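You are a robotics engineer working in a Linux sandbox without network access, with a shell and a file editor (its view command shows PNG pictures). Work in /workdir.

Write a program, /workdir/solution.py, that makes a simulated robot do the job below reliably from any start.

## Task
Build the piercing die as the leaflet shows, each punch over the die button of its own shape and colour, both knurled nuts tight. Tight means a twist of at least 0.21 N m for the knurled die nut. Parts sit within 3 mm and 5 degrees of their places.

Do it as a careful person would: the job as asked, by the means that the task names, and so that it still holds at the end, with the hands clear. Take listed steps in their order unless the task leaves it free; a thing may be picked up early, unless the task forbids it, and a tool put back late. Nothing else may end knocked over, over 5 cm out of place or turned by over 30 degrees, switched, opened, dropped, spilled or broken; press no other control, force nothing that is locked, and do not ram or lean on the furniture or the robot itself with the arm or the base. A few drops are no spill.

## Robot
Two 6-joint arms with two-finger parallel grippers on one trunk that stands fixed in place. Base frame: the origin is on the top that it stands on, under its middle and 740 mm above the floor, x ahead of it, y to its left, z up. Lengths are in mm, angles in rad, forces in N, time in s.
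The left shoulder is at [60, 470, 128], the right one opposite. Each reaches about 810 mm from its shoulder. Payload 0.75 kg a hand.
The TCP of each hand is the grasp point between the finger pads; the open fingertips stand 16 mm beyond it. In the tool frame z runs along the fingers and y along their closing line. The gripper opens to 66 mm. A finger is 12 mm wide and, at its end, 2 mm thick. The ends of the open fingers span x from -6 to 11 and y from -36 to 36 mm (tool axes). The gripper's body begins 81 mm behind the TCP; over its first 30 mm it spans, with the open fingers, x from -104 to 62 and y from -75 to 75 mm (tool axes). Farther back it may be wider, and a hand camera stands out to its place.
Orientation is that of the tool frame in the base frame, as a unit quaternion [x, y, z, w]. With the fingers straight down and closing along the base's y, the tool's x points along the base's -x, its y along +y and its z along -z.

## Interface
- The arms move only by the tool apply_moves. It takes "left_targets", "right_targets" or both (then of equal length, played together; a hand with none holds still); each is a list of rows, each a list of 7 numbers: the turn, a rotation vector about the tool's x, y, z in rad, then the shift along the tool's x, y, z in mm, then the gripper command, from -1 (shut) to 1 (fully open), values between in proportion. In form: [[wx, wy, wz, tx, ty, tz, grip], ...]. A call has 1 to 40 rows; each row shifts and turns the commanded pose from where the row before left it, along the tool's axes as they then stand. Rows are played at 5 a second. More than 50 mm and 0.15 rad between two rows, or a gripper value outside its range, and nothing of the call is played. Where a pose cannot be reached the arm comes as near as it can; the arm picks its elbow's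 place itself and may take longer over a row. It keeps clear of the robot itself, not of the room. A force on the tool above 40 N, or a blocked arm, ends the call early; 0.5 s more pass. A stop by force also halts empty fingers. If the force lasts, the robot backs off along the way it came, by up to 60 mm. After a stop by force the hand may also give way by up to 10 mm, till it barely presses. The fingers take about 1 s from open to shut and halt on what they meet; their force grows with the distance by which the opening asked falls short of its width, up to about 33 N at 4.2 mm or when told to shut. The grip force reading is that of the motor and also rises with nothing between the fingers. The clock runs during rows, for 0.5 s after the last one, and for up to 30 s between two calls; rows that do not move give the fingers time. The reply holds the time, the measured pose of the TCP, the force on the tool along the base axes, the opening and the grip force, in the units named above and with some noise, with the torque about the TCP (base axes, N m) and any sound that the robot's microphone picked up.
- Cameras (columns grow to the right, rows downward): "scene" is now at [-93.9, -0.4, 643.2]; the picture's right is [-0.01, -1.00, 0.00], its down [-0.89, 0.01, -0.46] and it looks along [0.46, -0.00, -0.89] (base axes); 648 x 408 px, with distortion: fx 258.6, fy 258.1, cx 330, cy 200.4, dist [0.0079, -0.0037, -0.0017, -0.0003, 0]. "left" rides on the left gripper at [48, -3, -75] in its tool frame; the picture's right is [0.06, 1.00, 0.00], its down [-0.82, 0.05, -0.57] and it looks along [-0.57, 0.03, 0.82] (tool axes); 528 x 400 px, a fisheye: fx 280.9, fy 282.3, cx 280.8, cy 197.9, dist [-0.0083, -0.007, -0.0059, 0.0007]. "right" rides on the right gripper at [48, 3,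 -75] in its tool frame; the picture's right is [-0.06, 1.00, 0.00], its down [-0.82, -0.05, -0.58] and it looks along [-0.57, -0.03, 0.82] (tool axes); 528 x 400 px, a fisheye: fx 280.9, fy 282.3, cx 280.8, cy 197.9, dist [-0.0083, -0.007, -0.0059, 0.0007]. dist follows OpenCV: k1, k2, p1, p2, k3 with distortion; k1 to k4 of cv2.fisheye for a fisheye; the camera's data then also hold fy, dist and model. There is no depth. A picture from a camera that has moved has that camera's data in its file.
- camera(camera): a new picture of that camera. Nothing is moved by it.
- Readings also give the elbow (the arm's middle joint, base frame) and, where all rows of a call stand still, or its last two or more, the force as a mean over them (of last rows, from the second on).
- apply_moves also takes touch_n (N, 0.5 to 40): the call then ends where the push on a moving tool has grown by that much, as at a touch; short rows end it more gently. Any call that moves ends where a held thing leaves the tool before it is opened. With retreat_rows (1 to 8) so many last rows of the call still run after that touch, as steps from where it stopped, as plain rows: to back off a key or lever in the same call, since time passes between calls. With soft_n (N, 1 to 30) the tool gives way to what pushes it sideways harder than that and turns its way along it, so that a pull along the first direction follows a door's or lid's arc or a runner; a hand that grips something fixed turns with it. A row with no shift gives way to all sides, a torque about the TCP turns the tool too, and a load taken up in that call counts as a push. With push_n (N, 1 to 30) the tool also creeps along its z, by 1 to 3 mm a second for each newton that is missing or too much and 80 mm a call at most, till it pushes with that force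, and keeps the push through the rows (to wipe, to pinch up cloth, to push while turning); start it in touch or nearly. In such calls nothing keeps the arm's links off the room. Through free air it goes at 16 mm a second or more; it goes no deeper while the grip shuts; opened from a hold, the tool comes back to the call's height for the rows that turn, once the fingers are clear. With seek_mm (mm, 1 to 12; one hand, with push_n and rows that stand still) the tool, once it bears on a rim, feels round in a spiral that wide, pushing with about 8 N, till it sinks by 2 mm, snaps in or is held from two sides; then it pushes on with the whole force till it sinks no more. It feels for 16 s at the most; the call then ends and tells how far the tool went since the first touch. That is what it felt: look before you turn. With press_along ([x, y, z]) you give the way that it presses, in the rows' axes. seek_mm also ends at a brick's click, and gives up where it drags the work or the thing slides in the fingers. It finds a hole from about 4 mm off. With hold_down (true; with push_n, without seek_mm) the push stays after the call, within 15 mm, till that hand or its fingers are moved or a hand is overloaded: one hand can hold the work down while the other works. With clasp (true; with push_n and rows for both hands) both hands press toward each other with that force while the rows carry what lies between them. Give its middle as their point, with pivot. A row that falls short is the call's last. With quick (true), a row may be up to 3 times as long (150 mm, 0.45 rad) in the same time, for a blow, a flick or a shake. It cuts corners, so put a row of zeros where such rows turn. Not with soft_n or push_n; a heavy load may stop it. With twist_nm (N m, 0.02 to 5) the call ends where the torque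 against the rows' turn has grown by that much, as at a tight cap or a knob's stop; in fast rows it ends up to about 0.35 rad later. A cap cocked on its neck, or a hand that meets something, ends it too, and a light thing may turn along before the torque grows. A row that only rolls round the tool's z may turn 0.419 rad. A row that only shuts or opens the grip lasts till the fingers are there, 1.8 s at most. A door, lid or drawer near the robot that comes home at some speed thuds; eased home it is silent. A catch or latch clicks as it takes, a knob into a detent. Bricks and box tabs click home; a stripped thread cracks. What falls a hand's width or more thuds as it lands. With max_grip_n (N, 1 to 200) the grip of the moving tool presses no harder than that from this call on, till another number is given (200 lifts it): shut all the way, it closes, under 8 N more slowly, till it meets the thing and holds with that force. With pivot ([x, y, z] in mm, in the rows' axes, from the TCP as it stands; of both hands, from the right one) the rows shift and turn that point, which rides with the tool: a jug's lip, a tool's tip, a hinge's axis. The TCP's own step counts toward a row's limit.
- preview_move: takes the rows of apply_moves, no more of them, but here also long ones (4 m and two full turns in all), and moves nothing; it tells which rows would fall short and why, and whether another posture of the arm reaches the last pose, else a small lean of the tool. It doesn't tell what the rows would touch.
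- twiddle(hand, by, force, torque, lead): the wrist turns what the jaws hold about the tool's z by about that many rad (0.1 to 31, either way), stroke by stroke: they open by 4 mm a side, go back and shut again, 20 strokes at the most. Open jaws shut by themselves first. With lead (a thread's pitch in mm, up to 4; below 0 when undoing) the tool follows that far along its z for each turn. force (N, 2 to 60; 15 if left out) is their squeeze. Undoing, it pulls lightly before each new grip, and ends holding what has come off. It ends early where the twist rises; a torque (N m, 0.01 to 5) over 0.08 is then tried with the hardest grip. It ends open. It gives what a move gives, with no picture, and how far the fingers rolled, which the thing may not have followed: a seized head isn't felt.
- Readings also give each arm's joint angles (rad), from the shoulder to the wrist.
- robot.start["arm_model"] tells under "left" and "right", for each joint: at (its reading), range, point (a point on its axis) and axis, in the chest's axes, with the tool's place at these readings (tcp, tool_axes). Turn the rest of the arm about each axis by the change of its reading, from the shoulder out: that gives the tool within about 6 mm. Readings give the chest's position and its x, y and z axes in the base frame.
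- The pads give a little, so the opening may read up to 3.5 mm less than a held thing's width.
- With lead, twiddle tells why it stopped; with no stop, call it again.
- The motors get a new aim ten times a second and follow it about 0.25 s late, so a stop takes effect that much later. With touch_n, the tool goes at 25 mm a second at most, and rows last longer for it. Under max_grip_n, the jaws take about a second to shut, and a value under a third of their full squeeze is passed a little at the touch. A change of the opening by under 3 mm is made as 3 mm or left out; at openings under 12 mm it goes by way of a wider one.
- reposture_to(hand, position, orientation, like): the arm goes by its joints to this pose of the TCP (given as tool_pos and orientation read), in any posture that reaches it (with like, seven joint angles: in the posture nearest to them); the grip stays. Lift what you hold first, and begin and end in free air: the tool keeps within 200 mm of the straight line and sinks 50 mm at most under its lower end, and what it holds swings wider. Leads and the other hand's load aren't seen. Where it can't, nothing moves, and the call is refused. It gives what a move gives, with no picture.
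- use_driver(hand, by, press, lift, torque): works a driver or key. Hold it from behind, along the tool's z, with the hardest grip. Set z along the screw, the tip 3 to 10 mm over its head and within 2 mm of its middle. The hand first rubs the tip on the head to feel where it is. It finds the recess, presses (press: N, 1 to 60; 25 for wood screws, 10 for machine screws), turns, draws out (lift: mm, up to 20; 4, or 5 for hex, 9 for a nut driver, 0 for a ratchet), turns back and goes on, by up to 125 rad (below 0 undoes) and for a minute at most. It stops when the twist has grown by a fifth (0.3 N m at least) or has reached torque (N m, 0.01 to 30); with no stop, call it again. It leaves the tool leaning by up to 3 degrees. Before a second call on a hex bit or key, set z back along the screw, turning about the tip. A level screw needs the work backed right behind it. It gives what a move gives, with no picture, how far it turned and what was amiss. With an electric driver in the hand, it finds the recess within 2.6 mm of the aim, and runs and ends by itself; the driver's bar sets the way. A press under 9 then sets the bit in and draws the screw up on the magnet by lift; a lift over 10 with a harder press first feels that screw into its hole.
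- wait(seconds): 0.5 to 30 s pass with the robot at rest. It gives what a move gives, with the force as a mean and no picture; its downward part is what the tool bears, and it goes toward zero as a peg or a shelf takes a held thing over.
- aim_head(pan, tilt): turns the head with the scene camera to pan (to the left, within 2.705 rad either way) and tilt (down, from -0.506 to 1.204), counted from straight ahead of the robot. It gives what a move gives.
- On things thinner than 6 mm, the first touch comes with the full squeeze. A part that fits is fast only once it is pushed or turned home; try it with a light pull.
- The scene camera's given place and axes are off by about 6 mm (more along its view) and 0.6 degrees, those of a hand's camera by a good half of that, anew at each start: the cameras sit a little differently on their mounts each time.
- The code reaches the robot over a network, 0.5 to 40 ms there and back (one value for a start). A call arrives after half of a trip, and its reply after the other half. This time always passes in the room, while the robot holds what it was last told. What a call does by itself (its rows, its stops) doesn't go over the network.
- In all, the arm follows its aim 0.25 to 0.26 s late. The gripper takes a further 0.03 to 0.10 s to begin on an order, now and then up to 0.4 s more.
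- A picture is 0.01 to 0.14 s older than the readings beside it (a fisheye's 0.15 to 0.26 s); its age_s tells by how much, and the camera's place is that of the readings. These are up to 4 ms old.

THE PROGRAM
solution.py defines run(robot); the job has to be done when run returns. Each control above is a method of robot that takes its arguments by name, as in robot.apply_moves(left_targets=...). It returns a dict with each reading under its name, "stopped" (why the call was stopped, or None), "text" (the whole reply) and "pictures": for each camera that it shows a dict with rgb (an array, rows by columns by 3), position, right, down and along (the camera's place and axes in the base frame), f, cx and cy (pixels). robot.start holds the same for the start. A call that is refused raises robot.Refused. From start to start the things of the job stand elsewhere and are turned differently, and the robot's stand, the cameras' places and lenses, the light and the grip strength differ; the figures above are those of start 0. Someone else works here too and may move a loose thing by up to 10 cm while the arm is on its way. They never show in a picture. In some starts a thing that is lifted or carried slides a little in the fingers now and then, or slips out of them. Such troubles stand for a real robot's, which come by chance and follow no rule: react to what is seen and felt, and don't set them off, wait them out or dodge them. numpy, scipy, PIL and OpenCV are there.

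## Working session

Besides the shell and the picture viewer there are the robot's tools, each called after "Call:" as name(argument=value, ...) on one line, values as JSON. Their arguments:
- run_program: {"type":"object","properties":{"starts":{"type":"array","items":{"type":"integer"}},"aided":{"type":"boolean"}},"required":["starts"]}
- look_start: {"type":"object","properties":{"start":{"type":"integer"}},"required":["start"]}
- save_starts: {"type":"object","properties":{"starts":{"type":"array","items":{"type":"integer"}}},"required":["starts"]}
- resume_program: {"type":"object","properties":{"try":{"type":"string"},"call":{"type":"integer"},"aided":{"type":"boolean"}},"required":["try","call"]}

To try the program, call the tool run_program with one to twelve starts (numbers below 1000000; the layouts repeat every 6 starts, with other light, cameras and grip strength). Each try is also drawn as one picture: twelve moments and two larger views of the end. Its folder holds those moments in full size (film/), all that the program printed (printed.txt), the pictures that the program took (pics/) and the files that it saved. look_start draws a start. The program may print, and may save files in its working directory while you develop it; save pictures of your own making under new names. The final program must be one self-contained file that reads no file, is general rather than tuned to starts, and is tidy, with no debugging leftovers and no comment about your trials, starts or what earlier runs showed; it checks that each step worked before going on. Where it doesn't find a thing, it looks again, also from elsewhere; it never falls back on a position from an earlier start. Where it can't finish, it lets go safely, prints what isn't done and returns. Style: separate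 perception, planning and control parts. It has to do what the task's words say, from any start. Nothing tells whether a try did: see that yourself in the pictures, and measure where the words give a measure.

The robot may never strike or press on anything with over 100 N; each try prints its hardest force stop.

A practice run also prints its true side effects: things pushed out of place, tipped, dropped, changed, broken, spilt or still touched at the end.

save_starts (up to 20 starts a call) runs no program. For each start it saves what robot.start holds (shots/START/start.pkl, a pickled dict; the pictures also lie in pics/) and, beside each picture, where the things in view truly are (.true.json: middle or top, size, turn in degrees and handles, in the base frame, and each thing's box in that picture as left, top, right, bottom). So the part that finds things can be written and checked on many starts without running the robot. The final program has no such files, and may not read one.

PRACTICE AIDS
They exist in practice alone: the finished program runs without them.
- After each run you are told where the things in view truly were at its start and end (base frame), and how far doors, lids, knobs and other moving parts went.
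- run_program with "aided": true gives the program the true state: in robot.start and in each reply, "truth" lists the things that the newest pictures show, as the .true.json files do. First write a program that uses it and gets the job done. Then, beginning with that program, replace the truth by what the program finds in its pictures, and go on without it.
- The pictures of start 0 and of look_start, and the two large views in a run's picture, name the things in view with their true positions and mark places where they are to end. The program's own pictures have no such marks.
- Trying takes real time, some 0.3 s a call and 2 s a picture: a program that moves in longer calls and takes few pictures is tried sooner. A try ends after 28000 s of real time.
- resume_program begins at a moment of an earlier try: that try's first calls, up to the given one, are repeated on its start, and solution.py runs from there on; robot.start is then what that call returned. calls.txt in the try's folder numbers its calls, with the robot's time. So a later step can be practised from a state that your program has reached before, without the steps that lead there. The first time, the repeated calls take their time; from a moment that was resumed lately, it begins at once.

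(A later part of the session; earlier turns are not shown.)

```bash
cd /workdir && cat src/20_perception* src/25_survey*
```

```text
# =============================================================== perception

Body = namedtuple('Body', 'shape pose')
Fit = namedtuple('Fit', 'pose quality count information scores')
Seen = namedtuple('Seen', 'points pixels normals labels')
ORIENTATIONS = 8


def blocked(bodies, eye, points):
    """Which points lie behind or inside one of the bodies, seen from eye."""
    hidden = np.zeros(len(points), bool)
    for shape, pose in bodies:
        back = invert(pose)
        start = carry(back, eye)
        rays = carry(back, points) - start
        lengths = (rays ** 2).sum(1)
        for solid in shape.solids:
            towards = solid.centre - start
            reach = np.clip(rays @ towards / lengths, 0, 1)
            near = np.flatnonzero(((rays * reach[:, None] - towards) ** 2).sum(1) < solid.radius ** 2)
            if len(near):
                speed = rays[near] @ solid.normals.T
                speed[np.abs(speed) < 1e-9] = 1e-9
                meets = (solid.offsets - 0.2 - solid.normals @ start) / speed
                enter = np.where(speed < 0, meets, 0).max(1)
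                leave = np.where(speed > 0, meets, 1).min(1)
                hidden[near] |= np.maximum(enter, 0) < np.minimum(leave, 1)
    return hidden


class View:
    """One picture, the place that it was taken from, and what of the robot stands in the way."""

    def __init__(self, picture, pose=None, screens=()):
        self.picture = picture
        self.image = picture['rgb'].astype(np.float32)
        self.pose = self.stated_pose(picture) if pose is None else pose
        self.screens = list(screens)
        self._ridges = {}

    @staticmethod
    def stated_pose(picture):
        axes = np.array([picture['right'], picture['down'], picture['along']]).T
        return frame(nearest_rotation(axes), picture['position'])

    def project(self, points):
        x, y, z = np.moveaxis(carry(invert(self.pose), points), -1, 0)
        picture = self.picture
        k = picture.get('dist', np.zeros(5))
        if picture.get('model') == 'fisheye':
            radius = np.hypot(x, y) + 1e-9
            angle = np.minimum(np.arctan2(radius, z), 1.5)
            a2 = angle * angle
            scale = angle * (1 + a2 * (k[0] + a2 * (k[1] + a2 * (k[2] + a2 * k[3])))) / radius
            u, v = x * scale, y * scale
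        else:
            x, y = (np.clip(side / np.maximum(z, 1e-3), -2.5, 2.5) for side in (x, y))
            r2 = x * x + y * y
            scale = 1 + r2 * (k[0] + r2 * (k[1] + r2 * k[4]))
            u = x * scale + 2 * k[2] * x * y + k[3] * (r2 + 2 * x * x)
            v = y * scale + k[2] * (r2 + 2 * y * y) + 2 * k[3] * x * y
        return np.stack([picture['f'] * u + picture['cx'],
                         picture.get('fy', picture['f']) * v + picture['cy']], -1)

    def covers(self, pixels, margin=4):
        rows, columns = self.image.shape[:2]
        inside = ((pixels > margin) & (pixels < (columns - 1 - margin, rows - 1 - margin))).all(-1)
        if self.picture.get('model') == 'fisheye':
            off_centre = pixels - (self.picture['cx'], self.picture['cy'])
            inside &= np.linalg.norm(off_centre, axis=-1) < 0.98 * self.picture['f'] - margin
        return inside

    def shows(self, points, others=()):
        return self.covers(self.project(points)) & ~blocked([*self.screens, *others], self.pose[:3, 3], points)

    def colours(self, pixels):
        grid = np.atleast_2d(pixels[..., 0]).astype(np.float32), np.atleast_2d(pixels[..., 1]).astype(np.float32)
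        values = cv2.remap(self.image, *grid, cv2.INTER_CUBIC, borderMode=cv2.BORDER_REPLICATE)
        return values.reshape(*pixels.shape[:-1], 3)

    def edges_of(self, shape, pose, others=()):
        """The edges of a shape that this view would show if it stood at pose."""
        edges = shape.edges(carry(invert(pose), self.pose[:3, 3]))
        points = carry(pose, edges.points)
        pixels = self.project(points)
        along = self.project(carry(pose, edges.points + 0.1 * edges.tangents)) - pixels
        length = np.linalg.norm(along, axis=1)
        normals = np.c_[-along[:, 1], along[:, 0]] / (length[:, None] + 1e-9)
        apart = ((self.project(points + np.outer(edges.rises, pose[:3, 2])) - pixels) * normals).sum(1)
        keep = np.flatnonzero(self.covers(pixels) & (length > 0.015) & ((edges.rises == 0) | (np.abs(apart) > 3)))
        keep = keep[~blocked([Body(shape, pose), *self.screens, *others], self.pose[:3, 3], points[keep])]
        return Seen(points[keep], pixels[keep], normals[keep], edges.labels[keep])

    def nearest_edges(self, pixels, normals, reach):
        """Offset and strength of the likeliest brightness step along each normal."""
        steps = np.arange(-reach - 2, reach + 2.01, 0.5)
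        line = pixels[:, None] + steps[None, :, None] * normals[:, None]
        sideways = (normals[:, ::-1] * (1, -1))[:, None]
        profile = sum(self.colours(line + side * sideways) for side in (-1, 0, 1)) / 3
        slope = np.linalg.norm(gaussian_filter1d(profile, 1.0, axis=1, order=1), axis=2) * 2
        peaks = np.zeros(slope.shape, bool)
        peaks[:, 1:-1] = (slope[:, 1:-1] > slope[:, :-2]) & (slope[:, 1:-1] >= slope[:, 2:])
        peaks &= (slope > 4) & (np.abs(steps) <= reach)
        merit = np.where(peaks, np.sqrt(slope) * np.exp(-0.5 * (steps / (0.7 * reach)) ** 2), 0)
        rows, best = np.arange(len(pixels)), np.clip(merit.argmax(1), 1, len(steps) - 2)
        before, peak, after = (slope[rows, best + k] for k in (-1, 0, 1))
        bend = np.minimum(before - 2 * peak + after, -1e-6)
        found = merit.max(1) > 0
        return np.where(found, steps[best] + 0.25 * (before - after) / bend, 0), np.where(found, peak, 0)

    def ridges(self, slack):
        """Per direction, how clearly an edge runs within slack pixels of each pixel."""
        if slack not in self._ridges:
            smooth = cv2.GaussianBlur(self.image, (0, 0), 0.9)
            gx, gy = cv2.Sobel(smooth, -1, 1, 0) / 8, cv2.Sobel(smooth, -1, 0, 1) / 8
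            xx, yy, xy = (gx * gx).sum(2), (gy * gy).sum(2), (gx * gy).sum(2)
            size = np.sqrt(xx + yy) + 1e-6
            clarity = size ** 2 / (size ** 2 + 36)
            disc = cv2.getStructuringElement(cv2.MORPH_ELLIPSE, (2 * slack + 1, 2 * slack + 1))
            maps = []
            for angle in np.arange(ORIENTATIONS) * np.pi / ORIENTATIONS:
                c, s = float(np.cos(angle)), float(np.sin(angle))
                share = (xx * c * c + 2 * xy * c * s + yy * s * s) / size ** 2
                maps.append(cv2.GaussianBlur(cv2.dilate(clarity * share ** 4, disc), (0, 0), 0.5 + 0.4 * slack))
            maps = np.array(maps)
            self._ridges[slack] = maps - 0.5 * maps.mean(0)
        return self._ridges[slack]


def pixel_motion(view, seen, pivot):
    """How far each seen edge moves along its normal per unit of twist about pivot."""
    steps = np.r_[[0.01] * 3, [1e-4] * 3]
    return np.array([((view.project(carry(about(pivot, twist), seen.points)) - seen.pixels) * seen.normals).sum(1)
                     for twist in np.diag(steps)]).T / steps


def align(view, shape, start, expected, pivot, covariance, others=(), reaches=(4, 3, 2, 2, 1.5)):
    """Pull a shape from start onto the picture's edges, held by a Gaussian belief round expected."""
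    stiffness = np.linalg.inv(covariance)
    pose = start
    for reach in reaches:
        seen = view.edges_of(shape, pose, others)
        if len(seen.points) < 8:
            return Fit(pose, 0.0, 0, np.zeros((6, 6)), {})
        offsets, strengths = view.nearest_edges(seen.pixels, seen.normals, reach)
        motion = pixel_motion(view, seen, pivot)
        strayed = to_twist(invert(pivot) @ pose @ invert(expected) @ pivot)
        step = np.zeros(6)
        for round_ in range(6):
            misses = offsets - motion @ step
            scale = reach * (0.5 if round_ < 2 else 0.28)
            weights = strengths / (strengths + 15) / (1 + (misses / scale) ** 2)
            information = (motion.T * weights) @ motion
            step = np.linalg.solve(information + stiffness, (motion.T * weights) @ offsets - stiffness @ strayed)
        pose = about(pivot, step) @ pose
    blur = np.hypot(0.8, shape.roughness * view.picture['f'] / distance(view.pose, pose))
    scores = strengths ** 2 / (strengths ** 2 + 50) * np.exp(-0.5 * ((offsets - motion @ step) / blur) ** 2)
    by_label = {str(label): scores[seen.labels == label] for label in np.unique(seen.labels)}
    return Fit(pose, float(scores.mean()), len(scores), information, by_label)


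def sweep(view, shape, expected, pivot, covariance, others=(), keep=3):
    """Try the shape all over the believed range; returns the best few poses and the grid's slack."""
    seen = view.edges_of(shape, expected, others)
    if len(seen.points) < 8:
        return [expected], 1
    seen = Seen(*(column[::max(1, len(seen.points) // 110)] for column in seen))
    motion = pixel_motion(view, seen, pivot)
    root = np.linalg.cholesky(covariance)
    power, modes = np.linalg.eigh(root.T @ motion.T @ motion @ root / len(motion))
    sizes, modes = np.sqrt(np.maximum(power[-3:], 0)), (root @ modes)[:, -3:]
    pitch = 1.3
    while np.prod(2 * np.round(3 * sizes / pitch) + 1) > 5000:
        pitch *= 1.2
    counts = np.round(3 * sizes / pitch).astype(int)
    grid = np.stack(np.meshgrid(*(np.arange(-n, n + 1) for n in counts), indexing='ij'), -1).reshape(-1, 3)
    deviations = grid * pitch / np.maximum(sizes, 1e-6)
    twists = deviations @ modes.T
    local = carry(invert(pivot), seen.points)[None]
    swing = np.cross(twists[:, None, 3:], local)
    moved = local + twists[:, None, :3] + swing + 0.5 * np.cross(twists[:, None, 3:], swing)
    pixels = view.project(carry(pivot, moved))
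    slack = int(round(0.7 * pitch))
    maps = view.ridges(slack)
    bins = np.round(np.arctan2(seen.normals[:, 1], seen.normals[:, 0]) / np.pi * ORIENTATIONS).astype(int)
    at = np.clip(np.round(pixels).astype(int), 0, (maps.shape[2] - 1, maps.shape[1] - 1))
    scores = (maps[bins % ORIENTATIONS, at[..., 1], at[..., 0]] * view.covers(pixels)).mean(1)
    scores -= 0.003 * (deviations ** 2).sum(1)
    poses, floor = [], 0.7 * scores.max()
    while len(poses) < keep and (not poses or scores.max() > floor):
        best = scores.argmax()
        poses.append(about(pivot, twists[best]) @ expected)
        scores[np.abs(grid - grid[best]).max(1) <= 2] = -9
    return poses, slack


def locate(view, shape, expected, covariance, others=(), pivot=None):
    """Find a shape near an expected pose.  The covariance is taken in pivot's axes, else the shape's own."""
    pivot = expected if pivot is None else pivot
    starts, slack = sweep(view, shape, expected, pivot, covariance, others)
    reaches = (*np.arange(2 + 2 * slack, 4, -2), 4, 3, 2, 2, 1.5)
    fits = [align(view, shape, start, expected, pivot, covariance, others, reaches) for start in starts]
    return max(fits, key=lambda fit: fit.quality)


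def label_score(fit, *labels):
    scores = [fit.scores[label] for label in labels if label in fit.scores]
    return float(np.concatenate(scores).mean()) if scores else 0.0


def find_mount(pictures, stated):
    """The camera's pose in the fingers' frame, from pictures (with their gaps) of the fingers."""
    mount, covariance = stated, spread(4, 5, 0, 0)
    for picture, gap in pictures * 2:
        whole, outlines = finger_shape(round(gap, 1)), Shape()
        outlines.pieces = whole.pieces
        fit = locate(View(picture, mount), outlines, np.eye(4), covariance)
        if fit.quality > 0.4:
            posterior = np.linalg.inv(np.linalg.inv(covariance) + fit.information)
            mount, covariance = invert(fit.pose) @ mount, posterior + spread(0.1, 0.1, 0, 0)
    return mount


# A tint is a stretch in (log red/green, log blue/green), both counted from the table's colour.
TINTS = {'table': ((0.02, 0.01), (-0.3, -0.1)), 'grey': ((0.11, 0.11), (0.2, 0.16)),
         'cream': ((0.16, 0.03), (0.25, -0.05)), 'red': ((0.6, 0.03), (1.5, 0.0)),
         'bronze': ((0.45, -0.19), (0.8, -0.42)), 'yellow': ((0.14, -0.16), (0.36, -0.6)),
         'blue': ((-0.04, 0.19), (-0.22, 0.65))}
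CELL = 2.5
GRID = np.stack(np.meshgrid(np.arange(-220, 520, CELL), np.arange(-620, 620, CELL), [0.0], indexing='ij'), -1)[:, :, 0]
WORKTOP = (GRID[..., 0] > -110) & (GRID[..., 0] < 440) & (np.abs(GRID[..., 1]) < 470)


def cells(points):
    """Row and column of GRID under each point."""
    return (np.asarray(points)[..., :2] - GRID[0, 0, :2]) / CELL


def paint(canvas, corners, value):
    """Fill the convex outline round some (column, row) points."""
    outline = cv2.convexHull(np.round(np.clip(corners, -2000, 2000) * 16).astype(np.int32))
    cv2.fillConvexPoly(canvas, outline, float(value), shift=4)


def disc(radius):
    return cv2.getStructuringElement(cv2.MORPH_ELLIPSE, (2 * int(radius) + 1,) * 2)


def silhouette(view, bodies):
    mask = np.zeros(view.image.shape[:2], np.float32)
    eye = invert(view.pose)
    for shape, pose in bodies:
        for solid in shape.solids:
            corners = carry(pose, solid.corners)
            corners = corners[carry(eye, corners)[:, 2] > 5]
            if len(corners) > 2:
                paint(mask, view.project(corners), 1)
    return mask


def tint_shares(view):
    """For each tint, how much each pixel looks like it."""
    levels = np.log(cv2.GaussianBlur(view.image, (0, 0), 0.7) + 10)
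    features = np.dstack([levels[..., 0] - levels[..., 1], levels[..., 2] - levels[..., 1], levels.mean(2)])
    greenish = (features[..., 0] + features[..., 1] < -0.06) & (features[..., 2] > 4.0)
    table = GRID[WORKTOP][::23]
    at = np.round(view.project(table[view.shows(table)])).astype(int)
    at = at[greenish[at[:, 1], at[:, 0]]]
    features -= np.median(features[at[:, 1], at[:, 0]], 0) if len(at) > 20 else (-0.15, -0.11, 4.9)
    gaps = []
    for pale, deep in np.array(list(TINTS.values()), np.float32):
        offset, run = features[..., :2] - pale, deep - pale
        gaps.append(((offset - np.clip(offset @ run / (run @ run), 0, 1)[..., None] * run) ** 2).sum(2))
    odds = np.exp((np.min(gaps, 0) - gaps) / (2 * 0.045 ** 2))
    shares = dict(zip(TINTS, odds / odds.sum(0)))

    # Sheen bleaches the table: grow it into whatever differs only gradually from it.
    bare = np.float32(shares['table'] ** 4)
    for _ in range(6):
        around = cv2.GaussianBlur(features * bare[..., None], (0, 0), 7) / (cv2.GaussianBlur(bare, (0, 0), 7)[..., None] + 1e-6)
        alike = np.exp(-0.5 * (((features - around) / np.float32((0.045, 0.045, 0.13))) ** 2).sum(2) ** 2)
        bare = np.float32(np.maximum(shares['table'] ** 4, alike))
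    glare = np.clip((view.image.min(2) - 225) / 20, 0, 1)
    thing = np.maximum((1 - shares['table']) * (1 - alike), glare)
    brighter = np.clip((features - around)[..., 2] / 0.3 + 0.4, 0, 1)
    shares['metal'] = np.maximum(shares['grey'] + shares['cream'], glare)
    shares['light'] = shares['metal'] * np.clip(brighter + 0.4, 0, 1)
    shares['dark'] = shares['grey'] * (1 - 0.7 * brighter) * (1 - glare)
    shares['blue'] = shares['blue'] + 0.2 * shares['grey']
    shares['yellow'] = np.maximum(shares['yellow'] + 0.3 * shares['cream'], 0.5 * glare)
    shares['cream'] = np.maximum(shares['cream'] + 0.3 * shares['grey'], 0.5 * glare)
    return {'thing': thing, **{tint: share * thing for tint, share in shares.items()}}


Find = namedtuple('Find', 'kind pose merit quality', defaults=(0.0,))


class Survey:
    """Finds the things on the table in one picture: blots of their tint first, then their edges."""

    def __init__(self, view, known=()):
        self.view = view
        self.shares = tint_shares(view)
        self.known = list(known)
        self.open = np.float32(view.covers(np.indices(view.image.shape[1::-1]).T, 0))
        self._pixels = {}
        self.explain([*known, *view.screens])

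    def explain(self, bodies):
        self.open *= 1 - cv2.dilate(silhouette(self.view, bodies), disc(1))

    def _flat(self, tint, z):
        if z not in self._pixels:
            self._pixels[z] = self.view.project(GRID + z * UP).astype(np.float32)
        pixels = self._pixels[z]
        return cv2.remap(self.shares[tint] * self.open, pixels, None, cv2.INTER_LINEAR)

    def blots(self, kind, rest, count):
        """The likeliest poses of a kind that lies as in rest, by tint and footprint."""
        corners = carry(rest, kind.shape.corners if kind.falls else kind.shape.solids[0].corners)
        shift_to_middle = shift(*-carry(rest, kind.shape.middle) * (1, 1, 0))
        rest, corners = shift_to_middle @ rest, carry(shift_to_middle, corners)
        heights = [round(z) for z in np.linspace(0.15, 0.9, 3) * corners[:, 2].max()]
        inside = np.mean([self._flat(kind.tint, z) + 0.3 * self._flat('thing', z) for z in heights], 0) / 1.3 * WORKTOP
        outside = np.min([self._flat('thing', z) for z in heights], 0)
        reach = int(np.hypot(corners[:, 0], corners[:, 1]).max() / CELL) + 5
        period = np.pi / 2 if kind.turns == 4 and tilt(rest) < 0.1 else np.pi
        yaws = [0.0] if kind.turns == 0 and abs(rest[2, 2]) > 0.9 else np.arange(0, period, min(0.27, 4 / reach))
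        best, best_yaw = np.full(GRID.shape[:2], -1.0), np.zeros(GRID.shape[:2])
        for yaw in yaws:
            stamp = np.zeros((2 * reach + 1,) * 2, np.float32)
            paint(stamp, carry(planar(0, 0, yaw), corners)[:, 1::-1] / CELL + reach, 1)
            border = cv2.dilate(stamp, disc(4)) - cv2.dilate(stamp, disc(1))
            score = cv2.filter2D(inside, -1, stamp / stamp.sum()) - 0.8 * cv2.filter2D(outside, -1, border / border.sum())
            best_yaw[score > best] = yaw
            best = np.maximum(best, score)
        finds = []
        while len(finds) < count and best.max() > 0.15:
            cell = np.unravel_index(best.argmax(), best.shape)
            finds.append(Find(kind, planar(*GRID[cell][:2], best_yaw[cell]) @ rest, float(best[cell])))
            cv2.circle(best, (int(cell[1]), int(cell[0])), max(10, reach // 2), -1, -1)
        return finds

    def candidates(self, kind, rests=(np.eye(4),), count=3):
        """Blots that have been fitted to the edges, the best first."""
        finds = []
        for rest in rests:
            for blot in self.blots(kind, rest, count):
                level = frame(position=carry(blot.pose, kind.shape.middle))
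                size = np.ptp(kind.shape.corners, axis=0).max()
                for half_turn in (0, np.pi) if kind.turns == 1 or abs(rest[2, 2]) < 0.9 else (0,):
                    start = about(level, (0, 0, 0, 0, 0, half_turn)) @ blot.pose
                    fit = locate(self.view, kind.shape, start, spread(2.5, 0, 0, min(0.15, 5 / size)), self.known, level)
                    finds.append(Find(kind, fit.pose, blot.merit * fit.quality, fit.quality * (fit.count > 20)))
        return sorted(finds, key=lambda find: -find.merit)

    def share_out(self, kinds):
        """One find for each of these kinds that shows, the surest first, no two on one spot."""
        pool = {kind.name: self.candidates(kind, count=5 if kind.width < 30 and kind.width else 2) for kind in kinds}
        finds, wanted = [], [kind.name for kind in kinds]
        for find in sorted((find for finds in pool.values() for find in finds), key=lambda find: -find.merit):
            free = all(distance(find.pose, other.pose) > 18 for other in finds)
            if find.kind.name in wanted and free and find.merit > 0.08:
                finds.append(find)
                wanted.remove(find.kind.name)
        self.explain([Body(find.kind.shape, find.pose) for find in finds])
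        return finds

    def table_top(self, places):
        """The cells of GRID, among and round these places, that show table or things already explained."""
        among = np.zeros(GRID.shape[:2], np.uint8)
        paint(among, cells([np.zeros(3), *(pose[:3, 3] for pose in places)])[:, ::-1], 1)
        return (cv2.dilate(among, disc(70 / CELL)) > 0) & (cv2.blur(self._flat('thing', 0), (7, 7)) < 0.4)

    def rack_contents(self, rack, kinds):
        """Which of these kinds stands in which of the rack's sockets."""
        table = []
        for kind in kinds:
            row = []
            for socket in RACK_SOCKETS:
                fit = locate(self.view, kind.shape, rack @ socket, spread(2.5, 0, 0, 0), [Body(RACK.shape, rack)])
                top = carry(fit.pose, np.c_[polygon(12, 8), np.full(8, kind.shape.height)])
                at = self.view.project(top).astype(np.float32)[None]
                share = cv2.remap(self.shares[kind.tint], at, None, cv2.INTER_LINEAR).mean()
                row.append(Find(kind, fit.pose, fit.quality * (0.3 + share)))
            table.append(row)
        order = max(permutations(range(len(RACK_SOCKETS)), len(kinds)),
                    key=lambda order: sum(row[k].merit for row, k in zip(table, order)))
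        finds = [row[k] for row, k in zip(table, order)]
        self.explain([Body(find.kind.shape, find.pose) for find in finds])
        return finds
```

```bash
cd /workdir && cat dev/build.py dev/hooks.py dev/ed.py dev/lg.py dev/lib.py dev/t_plan.py; ls dev; ls; ls runs 2>/dev/null | tail -30
```

```text
"""python3 dev/build.py final | dev [RUN CALL] [stop=NAME] [extra=FILE]"""
import sys,glob
a=[x for x in sys.argv[1:] if '=' not in x];o=dict(x.split('=') for x in sys.argv[1:] if '=' in x)
src='\n\n\n'.join(open(f).read().strip('\n') for f in sorted(glob.glob('/workdir/src/*.py')))+'\n'
if a[0]=='final': src=''.join(l for l in src.splitlines(True) if not l.rstrip().endswith('#dev'))
else:
    src+=open('/workdir/dev/hooks.py').read()+f"\nRESUME={repr(f'/workdir/runs/{a[1]}/ck_{a[2]}.pkl') if len(a)>1 else None}\nSTOP_AT={o.get('stop')!r}\n"
    if 'extra' in o: src+=open(o['extra']).read()
compile(src,'s','exec');open(o.get('out','/workdir/solution.py'),'w').write(src)

# ---- dev hooks
import pickle as _pk, time as _tm, os as _os, traceback as _tb
np.set_printoptions(precision=2,suppress=True,linewidth=200)
_SAID=set();_LOG=[None];_SPY=[None];_T0=_tm.time();_NF=[0]
def show(M): return np.r_[M[:3,3],np.degrees(vector_of(M[:3,:3]))].round(1)
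class Spy:
    def __init__(s,robot,n=0): s._r=robot;s.start=robot.start;s.Refused=robot.Refused;s.n=n;s.truth=None;s.t=0
    def __getattr__(s,k):
        f=getattr(s._r,k)
        def g(**a):
            try: r=f(**a)
            except s.Refused as e: trace('REFUSED',k,e);raise
            s.n+=1;s.truth=r.get('truth',s.truth);s.t=r.get('time_s',s.t)
            if k=='preview_move' and 'every row' not in r['text']: trace('preview',r['text'][:200])
            return r
        return g
def trace(*a):
    if _SPY[0] is None:
        if _os.environ.get('TRACE'): print(*a)
        return
    if _LOG[0] is None:_LOG[0]=open('log.txt','w',buffering=1)
    _LOG[0].write(f'{_SPY[0].n} '+' '.join(str(x) for x in a)+'\n')
def tell(r): return [l for l in r['text'].splitlines() if not any(l.startswith(k) for k in('time_s','left_','right_','chest','head pan','left joints','right joints','truth'))]
def trace_arm(a,tag,target,point):
    trace(tag,carry(a.pose,point)-carry(target,point),np.degrees(vector_of(a.pose[:3,:3]@target[:3,:3].T)).round(1),'lead',((a.aim-a.joints)*1e3).round().astype(int),'F',np.round(a.reply[a.side+'_force']).astype(int))
def trace_fit(tag,view,shape,expected,fit,others):
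    if _SPY[0] is None: return
    _NF[0]+=1;d=to_twist(frame(fit.pose[:3,:3]@expected[:3,:3].T,carry(fit.pose,shape.middle)-carry(expected,shape.middle)));d[3:]/=DEG
    trace(f'fit#{_NF[0]}',tag,round(fit.quality,2),fit.count,d.round(1))
    _os.makedirs('dbg',exist_ok=True)
    _pk.dump(dict(tag=tag,pic=cv2.imencode('.png',view.picture['rgb'])[1],meta={k:v for k,v in view.picture.items() if k!='rgb'},pose=view.pose,expected=expected,fit=fit.pose,q=fit.quality,shape=_name(shape),screens=[(getattr(b.shape,'gap',None),b.pose) for b in view.screens],others=[(_name(b.shape),b.pose) for b in others],n=_SPY[0].n),open(f'dbg/{_NF[0]:04d}.pkl','wb'))
_KINDS={k.name:k for k in [BASE,RACK,*STOCK]};_SEATS=[s for ss in STEPS for s in ss]
def _name(shape): return next((n for n,k in _KINDS.items() if k.shape is shape),None)
_fs=finger_shape
def finger_shape(gap):
    s=_fs(gap);s.gap=gap;return s
class _P(_pk.Pickler):
    def persistent_id(s,o):
        if isinstance(o,Spy): return ('robot',)
        if isinstance(o,type) and globals().get(o.__name__) is o: return ('g',o.__name__)
        if isinstance(o,Kind): return ('k',o.name)
        if isinstance(o,Seat): return ('s',[i for i,x in enumerate(_SEATS) if x is o][0])
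class _U(_pk.Unpickler):
    def persistent_load(s,p): return _SPY[0] if p[0]=='robot' else globals()[p[1]] if p[0]=='g' else _KINDS[p[1]] if p[0]=='k' else _SEATS[p[1]]
def checkpoint(job,name):
    if _SPY[0] is None: return
    for t in _SPY[0].truth or ():
        if t['centre'][2]>24 and abs(t['centre'][0]-job.world.die[0,3])<25 and abs(t['centre'][1]-job.world.die[1,3])<110 and t['name'] not in _SAID: _SAID.add(t['name']);trace('TRUTH',t['name'],t['centre'],t['foot_top_z'],t['yaw'],t['tilt'])
    trace('CHECKPOINT',name,f'robot {_SPY[0].t:.0f}s real {_tm.time()-_T0:.0f}s');_P(open(f'ck_{_SPY[0].n}.pkl','wb')).dump(job)
    if STOP_AT and name.startswith(STOP_AT): raise KeyboardInterrupt
_run=run
def run(robot):
    try:
        if RESUME:
            _SPY[0]=Spy(robot,int(RESUME.split('_')[-1][:-4]));job=_U(open(RESUME,'rb')).load();RESUMED(job)
        else:
            _SPY[0]=Spy(robot);_run(_SPY[0])
    except KeyboardInterrupt: pass
    except Exception: trace(_tb.format_exc());print(_tb.format_exc()[-400:])
    trace('END',f'robot {_SPY[0].t:.0f}s real {_tm.time()-_T0:.0f}s');print('END',_SPY[0].n,f'{_tm.time()-_T0:.0f}s')
def RESUMED(job): job.build()
class Ed:
    def __init__(s,f): s.f='/workdir/src/'+f;s.s=open(s.f).read()
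    def rep(s,a,b):
        assert s.s.count(a)==1,(s.s.count(a),a)
        s.s=s.s.replace(a,b);return s
    def cut(s,a,b,new):
        i=s.s.index(a);j=s.s.index(b,i) if b else len(s.s)
        s.s=s.s[:i]+new+s.s[j:];return s
    def save(s): open(s.f,'w').write(s.s)
"""python3 dev/lg.py RUN [from] [to] [all] : compact log"""
import sys,re
run=sys.argv[1];a=int(sys.argv[2]) if len(sys.argv)>2 else 0;b=int(sys.argv[3]) if len(sys.argv)>3 else 10**9;full=len(sys.argv)>4
n=0
for l in open(f'/workdir/runs/{run}/log.txt'):
    m=re.match(r'(\d+) ',l)
    if m:n=int(m[1])
    elif not l.startswith('<run') and 'Error' not in l: continue
    if not a<=n<=b: continue
    if not full and re.search(r' fit#\d+ (die|free|held) .*?(0\.[5-9]\d*|1\.0) \d+ \[',l): continue
    if not full and re.search(r'^\d+ (  trim|  load stayed|glide|confirms|examine)|fit#\d+ (?!seated|die|held).* 0\.[6-9]\d* \d+ \[',l): continue
    l=re.sub(r'-0\. ','0 ',l);l=re.sub(r'(\d)\.(?=[ \]])',r'\1',l);l=re.sub(r'\s+',' ',l).replace('[ ','[').replace(' ]',']').replace("'stops so far: 0', ",'').replace('-0]','0]')
    print(l[:260])
"""dev helper: loads all src modules into one namespace"""
import glob as _g, pickle, sys, time
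for _f in sorted(_g.glob('/workdir/src/*.py')): exec(compile(open(_f).read(),_f,'exec'))
exec(open('/workdir/dev/hooks.py').read());RESUME=STOP_AT=None
np.set_printoptions(precision=2,suppress=True,linewidth=200)
def overlay(view,bodies,s=2,others=()):
    im=cv2.resize(view.picture['rgb'],None,fx=s,fy=s,interpolation=cv2.INTER_CUBIC)
    for b in bodies:
        seen=view.edges_of(b[0],b[1],[o for o in [*bodies,*others] if o is not b])
        for u in seen.pixels: cv2.circle(im,tuple(np.round(((u+.5)*s-.5)*8).astype(int)),6,(255,0,255),-1,cv2.LINE_AA,3)
    return im
def crop(view,body,others=(),size=260,margin=12,extra=()):
    lo,hi=body[0].bounds;c=np.array([[x,y,z] for x in(lo[0],hi[0]) for y in(lo[1],hi[1]) for z in(lo[2],hi[2])])
    uv=np.clip(view.project(carry(body[1],c)),0,(527,399) if view.image.shape[1]==528 else (647,407));m=(uv.min(0)+uv.max(0))/2;r=(uv.max(0)-uv.min(0)).max()/2+margin;s=size/(2*r)
    im=cv2.warpAffine(view.picture['rgb'],np.array([[s,0,size/2-s*m[0]],[0,s,size/2-s*m[1]]]),(size,size),flags=cv2.INTER_CUBIC)
    for b,col in [(body,(255,0,255))]+[(e,(0,255,255)) for e in extra]:
        for u in view.edges_of(b[0],b[1],[o for o in (*others,body) if o is not b and o[1] is not b[1]]).pixels: cv2.circle(im,tuple(np.round(((u-m)*s+size/2)*8).astype(int)),6,col,-1,cv2.LINE_AA,3)
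    return im
def tile(ims,cols,f='/workdir/pics/m.png'):
    ims=list(ims);cols=min(cols,len(ims))
    while len(ims)%cols: ims.append(np.zeros_like(ims[0]))
    cv2.imwrite(f,np.vstack([np.hstack(ims[i:i+cols]) for i in range(0,len(ims),cols)])[...,::-1])
def put(im,t,y=12): cv2.putText(im,t,(3,y),0,.42,(0,0,0),3);cv2.putText(im,t,(3,y),0,.42,(255,255,0),1);return im
def rtool(r,h): return frame(quaternion_rotation(r[h+'_orientation']),r[h+'_tool_pos'])
def show(M): return np.r_[M[:3,3],np.degrees(vector_of(M[:3,:3]))].round(2)

def load_fit(run,k):
    d=pickle.load(open(f'/workdir/runs/{run}/dbg/{k:04d}.pkl','rb'));pic=dict(d['meta'],rgb=cv2.imdecode(d['pic'],1))
    d['view']=View(pic,d['pose'],[Body(finger_shape(g),p) for g,p in d['screens'] if g is not None]);d['others']=[Body(_KINDS[n].shape,p) for n,p in d['others'] if n];d['kind']=_KINDS[d['shape']];d['shape']=d['kind'].shape;return d
def load_job(run,n):
    import lib;return _U(open(f'/workdir/runs/{run}/ck_{n}.pkl','rb')).load()
import sys;sys.path.insert(0,'/workdir/dev')
from lib import *
class R:
    class Refused(Exception):pass
for n in map(int,sys.argv[1].split(',')):
    r=R();r.start=pickle.load(open(f'/workdir/shots/{n}/start.pkl','rb'));job=Job(r);W=job.world;W.survey(View(r.start['pictures']['scene']))
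    if (n%6<2)!=(heading(W.die)>0):W.die=W.die@turn(z=np.pi)
    print('start',n,show(W.die))
    for a in job.arms.values():a.calibration.centre=W.die;a.joints=posture(a.calibration,planar(300,380*a.sign,0,260)@DOWN)
    for seats in STEPS:
        left=list(seats)
        while left:
            t=time.time();thing,seat=job.next_pair(left);left=[s for s in left if s is not seat];out=''
            for _ in range(3):
                leg=job.leg_for(thing,seat)
                if not leg: out+=' NO PLAN';break
                T=thing.pose@leg.hold;G=leg.goal@leg.hold;a=job.arms[leg.side]
                ch=Chart(W.bodies(thing));pts=np.vstack([hand_points(30),load_points(thing.kind,invert(leg.hold))])
                rt=next(routes(a.calibration,shift(z=20+W.depth_of(thing))@T,shift(z=seat.entry+20)@G,ch,pts),None)
                out+=f' | {leg.side[0]} {leg.cost:.1f} at {show(thing.pose)[:2].round()} yaw {heading(T)/DEG:.0f}->{heading(G)/DEG:.0f} lean {180-tilt(T)/DEG:.0f} route {rt and len(rt)}'+('' if leg.final else f' RELAY')
                thing.pose=leg.goal
                if leg.final:break
            thing.seat=seat;thing.pose=W.die@seat.place
            print(f'  {thing.kind.name[:9]:9s} {time.time()-t:.0f}s'+out)
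__pycache__
b004.pkl
build.py
bundle.py
cal1.py
cal2.py
cal_005_start0.pkl
cal_005_start4.pkl
die.pkl
ed.py
fit0.py
fits.py
fits2.py
geo0.py
hooks.py
index.pkl
index.py
kin0.py
land.py
last.py
lg.py
lib.py
meas1.py
meas2.py
meas3.py
mont.py
p_creep.py
plotD.py
probe.py
regD.py
shapefit.py
stiff.py
stiff2.py
t_cal.py
t_col.py
t_load.py
t_parts.py
t_plan.py
t_pole.py
t_sur.py
v004.pkl
v_sur.py
x_creep.py
xp.py
dev
pics
runs
shots
solution.py
src
src_018
start0
002_start1
003_start3
004_start3
005_start0
005_start4
006_start3
008_start3
009_start3
010_start3
011_start3
012_start3
013_start3
014_start3
015_start3
016_start0
016_start2
017_start0
017_start2
018_start0
018_start1
018_start2
018_start3
018_start4
018_start5
```

```bash
cd /workdir && for i in 0 1 2 3 4 5; do echo == $i; grep -E "CHECKPOINT|SETBACK|END" runs/018_start$i/log.txt | tail -4; done; grep -n "CHECKPOINT nut" runs/018_start*/log.txt; ls runs/018_start3 | head -50
```

```text
== 0
1026 SETBACK the left arm was stopped: out of reach
1032 CHECKPOINT diamond punch robot 1246s real 1325s
1036 SETBACK the left arm was stopped: out of reach
1036 END robot 1260s real 1336s
== 1
1083 CHECKPOINT cross punch robot 1220s real 1334s
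1158 CHECKPOINT top shoe robot 1307s real 1483s
1455 CHECKPOINT nut robot 1652s real 2532s
1513 END robot 1717s real 2639s
== 2
333 CHECKPOINT diamond button robot 388s real 392s
427 CHECKPOINT cross button robot 492s real 494s
435 SETBACK the cross button is not where it was
441 END robot 518s real 514s
== 3
1217 CHECKPOINT cross punch robot 1365s real 1592s
1294 CHECKPOINT top shoe robot 1450s real 1724s
1367 CHECKPOINT nut robot 1533s real 1917s
1422 END robot 1598s real 2048s
== 4
474 CHECKPOINT cross button robot 541s real 558s
559 CHECKPOINT stripper robot 633s real 644s
834 SETBACK the stripper does not go in
835 END robot 924s real 963s
== 5
1324 CHECKPOINT cross punch robot 1516s real 1760s
1398 CHECKPOINT top shoe robot 1593s real 1918s
1647 SETBACK the top shoe does not go in
1648 END robot 1856s real 2662s
runs/018_start1/log.txt:1102:1455 CHECKPOINT nut robot 1652s real 2532s
runs/018_start3/log.txt:1020:1367 CHECKPOINT nut robot 1533s real 1917s
calls.txt
ck_1217.pkl
ck_1294.pkl
ck_136.pkl
ck_1367.pkl
ck_202.pkl
ck_288.pkl
ck_368.pkl
ck_490.pkl
ck_558.pkl
ck_61.pkl
ck_638.pkl
ck_716.pkl
ck_795.pkl
ck_864.pkl
ck_960.pkl
dbg
film
film.png
log.txt
pics
printed.txt
solution.py
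```

```bash
cd /workdir && python3 dev/lg.py 018_start1 1455 1600 | cut -c1-230; echo; python3 dev/lg.py 018_start3 1367 1600 | cut -c1-230
```

```text
1455 fit#238 seated top shoe 0.73 322 [2.1 0.2 2.6 1 -0.9 0] 
1455 TRUTH top shoe [139.0, 49.0, 106.0] [89.0, 122.0] 90.0 0 
1455 CHECKPOINT nut robot 1652s real 2532s 
1455 costs [[0.3, 0.2], [0.0, 0.0]] 
1456 leg nut left final 0.0 [258.9 246.2 23.5 0 0 -45] 
1470 grasp [-0.5 -0.34 -0.12] [-0.2 0.4 0.2] lead [-1 5 5 25 5 -20] F [-3 1 2] 
1472 gap 27.0 
1477 fit#245 seated punch plate 0.74 101 [0.4 -0.2 0 0 0 -0.4] 
1480 fit#248 seated punch plate 0.77 81 [0.4 0.1 0 0 0 -0.4] 
1500 lined [0.29 0.68 2.12] [0.4 1.3 0.2] lead [-3 -9 -3 26 1 -10] F [-1 6 -1] 
1503 sunk [0.01 0.84 0.1] [0.7 1.5 0.2] lead [-3 5 -3 24 1 -10] F [0 7 5] 
1503 landed [0 0.8 12.1] roll -0.53 lag -10 twist -0.02 F [0 7 5] 27.0 
1504 T [([141.0, 109.0, 122.0], [113.0, 132.0], -165.0, 1)] 
1505 back [-1.9 -0.1 11] roll 1.66 lag 0 twist -0.01 F [-2 4 2] 27.0 
1507 turned [-0.6 -0.3 7.9] roll -0.53 lag -22 twist 0.09 F [0 0 2] 27.0 
1508 turned [-2.2 0.7 7.3] roll -2.73 lag -22 twist 0.07 F [-2 -3 2] 27.0 
1509 T [([140.0, 108.0, 117.0], [108.0, 127.0], 68.0, 0)] 
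1511 back [-2.7 0.6 7.3] roll -2.74 lag -7 twist -0.06 F [1 -8 2] 39.1 
1513 Traceback (most recent call last): 
ZeroDivisionError: float division by zero 
1513 END robot 1717s real 2639s 

1367 fit#247 seated top shoe 0.76 336 [1.5 -0.8 3.1 -0.7 -0.1 -0.3] 
1367 TRUTH top shoe [159.0, 1.0, 106.0] [89.0, 122.0] -90.0 0 
1367 CHECKPOINT nut robot 1533s real 1917s 
1367 costs [[7.0, 4.3], [2.7, 0.0]] 
1368 leg nut right final 0.0 [59.8 -255.9 23.5 0 0 90] 
1382 grasp [0.16 -0.11 -0.08] [-0.3 -0.1 0.1] lead [7 -24 -5 19 11 -8] F [-1 11 -8] 
1384 gap 26.3 
1389 load SWUNG 0.51 [-1 0 0 0 0 0] 0.58 [0 -0.2 -2.5 0 0 0] 0.75 [0.2 -0.2 -2.8 0 3.4 0] 
1389 fit#254 seated punch plate 0.82 66 [-0.3 -0.7 0 0 0 -0.2] 
1394 fit#257 seated punch plate 0.93 43 [0.3 0.3 0 0 0 -0.1] 
1405 lined [-0.04 0.07 1.06] [-0.5 0 0] lead [-2 -8 -9 19 6 -8] F [1 2 1] 
1409 sunk [-0.43 -0.62 -3.64] [-1.3 0.2 0.1] lead [-3 2 -9 19 4 -8] F [-1 -6 1] 
1409 landed [-0.4 -0.6 8.4] roll 0.07 lag -8 twist 0.0 F [-1 -6 1] 26.3 
1410 T [([160.0, -58.0, 119.0], [110.0, 129.0], 91.0, 0)] 
1411 lost aim ['stopped in row 4 (right hand): the held thing left the tool; the commanded pose is now the measured one'] 
1412 rebase [] [1.8 -0.2 0.5 0.1 0.3 0] 
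1412 back [15.2 -5.2 8.7] roll -1.53 lag 0 twist -0.05 F [1 -1 4] 0.0 
1414 turned [11.8 -8 9] roll -0.86 lag 15 twist 0.1 F [10 -9 14] 0.0 
1415 turned [11.9 -11 8.5] roll -0.21 lag 14 twist 0.14 F [7 -15 12] 0.0 
1416 T [([155.0, -56.0, 119.0], [108.0, 129.0], 100.0, 3)] 
1419 back [14.2 -8.3 10.9] roll -2.09 lag 6259 twist -0.22 F [4 4 -1] 39.8 
1421 lost aim ['right hand out of reach, approached as far as the arm can: row 8 (row 8: joint 6 at its end (1 is at the shoulder); short by 1.0 mm and 0.14 rad)'] 
1422 rebase [] [0.1 1.1 0.2 -0.2 0 0.1] 
1422 Traceback (most recent call last): 
ZeroDivisionError: float division by zero 
1422 END robot 1598s real 2048s 
```

```bash
cd /workdir && python3 dev/lg.py 018_start4 559 700 | cut -c1-200 | head -70; echo; python3 dev/lg.py 018_start5 1398 1520 | cut -c1-200 | head -60
```

```text
559 fit#80 seated cross button 0.62 117 [-0.2 0.8 5.6 -0.8 -0.2 0.4] 
559 CHECKPOINT stripper robot 633s real 644s 
560 leg stripper left final 0.0 [21.7 292.7 18 0 0 -117.8] 
574 grasp [-0.53 -0.02 -0.05] [0.8 -0.3 0.1] lead [11 -32 4 19 13 1] F [-1 -14 -6] 
576 gap 41.7 
581 load SWUNG 0.27 [-1.3 0.2 0 0 0 0.3] 0.28 [0 -0.1 -1.4 0 0 0.4] 0.71 [-0.1 0 -0.7 0 -34.1 -0.1] 
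596 lined [-0.17 -0.06 1.23] [0.3 0.7 0] lead [2 -26 16 12 -1 0] F [-3 18 -4] 
600 sunk [-0.39 0.37 -2.05] [0.6 0.8 0] lead [2 -8 14 11 2 0] F [-3 13 2] 
601 rubbed 1.5 
601 sunk [0 0.34 -6.1] [0.9 0.9 -0.3] lead [1 -17 16 14 5 5] F [-1 8 0] 
606 down [0.05 -0.46 6.67] [-0.1 -0.4 0] lead [2 1 23 15 -13 -1] F [2 -12 16] 
608 HOME? [0.9 0.3 7 0.5 -0.2 0.3] 
608 MISS 0 
640 lined [0.52 -0.86 4.58] [0.1 0.5 -0.1] lead [0 -30 16 13 -7 -2] F [-1 8 -2] 
644 sunk [0.34 -0.31 -3.51] [0.7 0.8 0] lead [1 -18 15 10 -1 -2] F [-3 20 -3] 
649 down [0.05 -1.05 6.49] [-0.5 -0.3 0] lead [2 -3 27 12 -13 -2] F [1 -6 15] 
651 load SLID 0.72 [-1 0 0 0 0 -0.3] 0.69 [0 0.1 -0.6 0 0.1 0] 0.77 [-0.8 0.1 -0.4 0 0.6 -0.1] 
651 HOME? [0.8 0.2 7.6 0.3 -0.3 0.1] 
651 MISS 1 
659 load SLID 0.75 [-0.7 0.1 0 0 0 -0.1] 0.70 [0 0 0.1 0 0.1 -0.1] 0.77 [-0.7 0 0.3 0 0.4 -0.1] 
682 lined [0.09 -0.03 0.09] [0.2 0 0.1] lead [-1 -28 8 11 -5 9] F [-3 16 -4] 
686 sunk [0.51 -0.57 -6.98] [0.6 0.1 0.3] lead [1 -20 12 9 0 6] F [-6 25 -4] 
691 down [0.06 -0.89 5.71] [-0.3 0.3 0] lead [4 -4 31 8 -12 6] F [4 -18 17] 
693 HOME? [0.5 0.3 6.1 -0.2 -0.3 0] 
693 MISS 2 

1398 fit#227 seated cross punch 0.89 112 [-0.4 0 0 0.4 -0.3 0] 
1398 TRUTH cross piercing punch [160.0, -83.0, 64.0] [39.0, 89.0] -89.0 0 
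1398 CHECKPOINT top shoe robot 1593s real 1918s 
1401 leg top shoe right final 0.0 [271.9 -248.8 18.2 0 0 76] 
1414 grasp [-0.67 0.26 0.26] [0.1 0.3 -0.1] lead [2 19 6 -14 -10 7] F [-1 -1 12] 
1416 gap 39.8 
1421 load SWUNG 0.50 [-0.1 0 0 0 -0.1 0] 0.52 [0 0 0.4 0 -0.1 -0.1] 0.66 [-3.4 0.2 3.3 0 0.2 0] 
1421 fit#234 seated punch plate 0.81 134 [-0.3 0.7 0 0 0 0.1] 
1427 fit#237 seated punch plate 0.0 0 [0 0 0 0 0 0] 
1444 lined [-0.12 -0.01 2.77] [-0.3 0 0] lead [-2 -3 -9 7 -4 4] F [-4 -14 -10] 
1447 sunk [0.13 0.45 2.46] [-0.3 -0.1 -0.3] lead [-2 16 -9 8 -2 -1] F [-6 -18 -3] 
1448 rubbed 1.5 
1449 sunk [0.6 1.27 2.2] [-0.2 0.1 -0.5] lead [0 16 -4 4 -3 -1] F [0 -2 7] 
1450 rubbed 2.5 
1451 sunk [1.38 3.56 2.12] [0 0.1 -0.5] lead [1 16 2 5 0 -1] F [1 2 6] 
1451 MISS 0 
1457 fit#240 seated punch plate 0.0 0 [0 0 0 0 0 0] 
1480 lined [-0.09 0.55 2.53] [-0.3 0.4 0.1] lead [-2 -4 -6 5 2 4] F [-3 -8 -8] 
1484 sunk [0.24 0.51 2.42] [-0.4 0.4 -0.3] lead [-1 15 -3 6 -1 -3] F [-4 -10 0] 
1485 rubbed 1.5 
1487 sunk [0.7 -0.52 -0.93] [-1.2 0.5 0] lead [0 14 -1 6 -7 3] F [-2 -10 1] 
1488 rubbed 2.5 
1488 sunk [0.78 -0.51 -7.33] [-1.8 0.6 -0.2] lead [0 1 -3 8 -3 -1] F [-3 -12 -6] 
1495 down [0.09 -0.24 2.83] [0.3 0.3 0] lead [2 28 6 0 0 4] F [-1 -7 9] 
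1497 HOME? [-0.3 0.1 2.9 0.2 -0.2 0] 
1497 MISS 1 
1507 fit#245 seated punch plate 0.0 0 [0 0 0 0 0 0] 
```

```bash
cd /workdir && sed -n '1405,1416p' runs/018_start3/calls.txt | cut -c1-400; grep -n "def roll" -A12 src_018/50_control.py; grep -E "^(1409|1410|1411|1412) " runs/018_start3/log.txt | cut -c1-300; ls runs/018_start3/pics | tail -8; ls runs/018_start3/film
```

```text
1405 1579.1 s apply_moves
1406 1580.0 s apply_moves
1407 1580.9 s apply_moves
1408 1581.8 s apply_moves
1409 1582.8 s apply_moves
1410 1582.8 s camera
1411 1584.8 s apply_moves
1412 1585.6 s reposture_to
1413 1586.9 s apply_moves
1414 1588.2 s apply_moves
1415 1589.6 s apply_moves
1416 1589.6 s camera
249:    def roll(self, angle, pace, **options):
250-        """Turn the hand about its own axis, clockwise seen from behind; returns why the robot stopped early."""
251-        count, grip = int(np.ceil(abs(angle) / pace)), 2 * self.opening / OPEN_GAP - 1
252-        self.command = self.command @ turn(z=angle)
253-        self.aim = self.kinematics.solve(self.command, self.aim - angle * (np.arange(6) == ROLL))
254-        return self._send([[0, 0, float(angle / count), 0, 0, 0, grip]] * count, **options)
255-
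256:    def roll_room(self, sense):
257-        """How far the hand can roll clockwise (sense 1) or back (-1)."""
258-        pose, points, room = self.pose, hand_points(round(self.gap)), 0.0
259-        while abs(self.joints[ROLL] - sense * room) < 2.7 and pole_gap(carry(pose @ turn(z=sense * (room + 0.1)), points)) > 14:
260-            room += 0.1
261-        return room
262-
263-    @property
264-    def twist(self):
265-        """The torque, in N m, with which the hand turns clockwise."""
266-        return float(np.dot(self.reply[self.side + '_wrist_torque'], -self.pose[:3, 2]))
267-
268-    def grip(self, opening):
1409 sunk [-0.43 -0.62 -3.64] [-1.3  0.2  0.1] lead [-3  2 -9 19  4 -8] F [-1 -6  1]
1409 landed [-0.4 -0.6  8.4] roll 0.07 lag -8 twist 0.0 F [-1 -6  1] 26.3  
1410    T [([160.0, -58.0, 119.0], [110.0, 129.0], 91.0, 0)]
1411 lost aim ['stopped in row 4 (right hand): the held thing left the tool; the commanded pose is now the measured one']
1412 rebase [] [ 1.8 -0.2  0.5  0.1  0.3  0. ]
1412 back [15.2 -5.2  8.7] roll -1.53 lag 0 twist -0.05 F [ 1 -1  4] 0.0  
955_left.json
955_left.png
960_left.json
960_left.png
965_left.json
965_left.png
970_left.json
970_left.png
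00_0s.png
01_51s.png
02_105s.png
03_163s.png
04_264s.png
05_410s.png
06_569s.png
07_743s.png
08_915s.png
09_1127s.png
10_1365s.png
11_1598s.png
```

```bash
cd /workdir && grep -h "preview" runs/01[5-8]*/log.txt | cut -c1-260 | sort | uniq | head -30; grep -h "lost aim" runs/01[4-8]*/log.txt | cut -c1-260 | cut -d' ' -f2- | sort | uniq | head -30
```

```text
428 preview left hand would fall short: row 28 (row 28: the arm would meet the robot's body; short by 9.0 mm and 0.0 rad; another posture of the arm reaches the last pose)
lost aim ["left hand out of reach, approached as far as the arm can: row 1 (row 1: the arm would meet the robot's body; short by 7.0 mm and 0.017 rad)", 'stops so far: 1, the hardest at 40 N']
lost aim ["left hand out of reach, approached as far as the arm can: row 3 (row 3: the arm would meet the robot's body; short by 4.0 mm and 0.0 rad)", 'stops so far: 1, the hardest at 40 N']
lost aim ['right hand out of reach, approached as far as the arm can: row 8 (row 8: joint 6 at its end (1 is at the shoulder); short by 1.0 mm and 0.14 rad)']
lost aim ['stopped in row 4 (right hand): the held thing left the tool; the commanded pose is now the measured one']
lost aim ['stopped in row 6 (right hand): the held thing left the tool; the commanded pose is now the measured one']
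lost aim ['stops so far: 1, the hardest at 40 N', 'stopped in row 3 (left hand): the force on the tool passed its limit at 40 N (the readings are from after the stop); the commanded pose is now the measured one']
lost aim ['stops so far: 1, the hardest at 40 N', 'stopped in row 4 (right hand): the force on the tool passed its limit at 40 N (the readings are from after the stop); the commanded pose is now the measured one']
lost aim ['stops so far: 1, the hardest at 40 N']
lost aim ['stops so far: 1, the hardest at 42 N', 'stopped in row 3 (left hand): the force on the tool passed its limit at 42 N (the readings are from after the stop); the commanded pose is now the measured one']
lost aim ['stops so far: 2, the hardest at 40 N', 'stopped in row 4 (right hand): the force on the tool passed its limit at 40 N (the readings are from after the stop); the commanded pose is now the measured one']
lost aim ['stops so far: 2, the hardest at 40 N']
lost aim ['stops so far: 2, the hardest at 42 N', 'stopped in row 4 (left hand): the force on the tool passed its limit at 40 N (the readings are from after the stop); the commanded pose is now the measured one']
lost aim ['stops so far: 3, the hardest at 46 N', 'stopped in row 3 (left hand): the force on the tool passed its limit at 46 N (the readings are from after the stop); the commanded pose is now the measured one']
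lost aim ['the left tool went since the first touch: [-0.4, -1.3, -5.7]', 'stops so far: 2, the hardest at 42 N', 'stopped in row 3 (left hand): it sank and bears again, or is held from two sides; the commanded pose is now the measured one']
lost aim ['the right tool went since the first touch: [0.3, 3.4, -38.4]', 'stops so far: 3, the hardest at 46 N', 'stopped in row 3 (right hand): it sank and bears again, or is held from two sides; the commanded pose is now the measured one']
```

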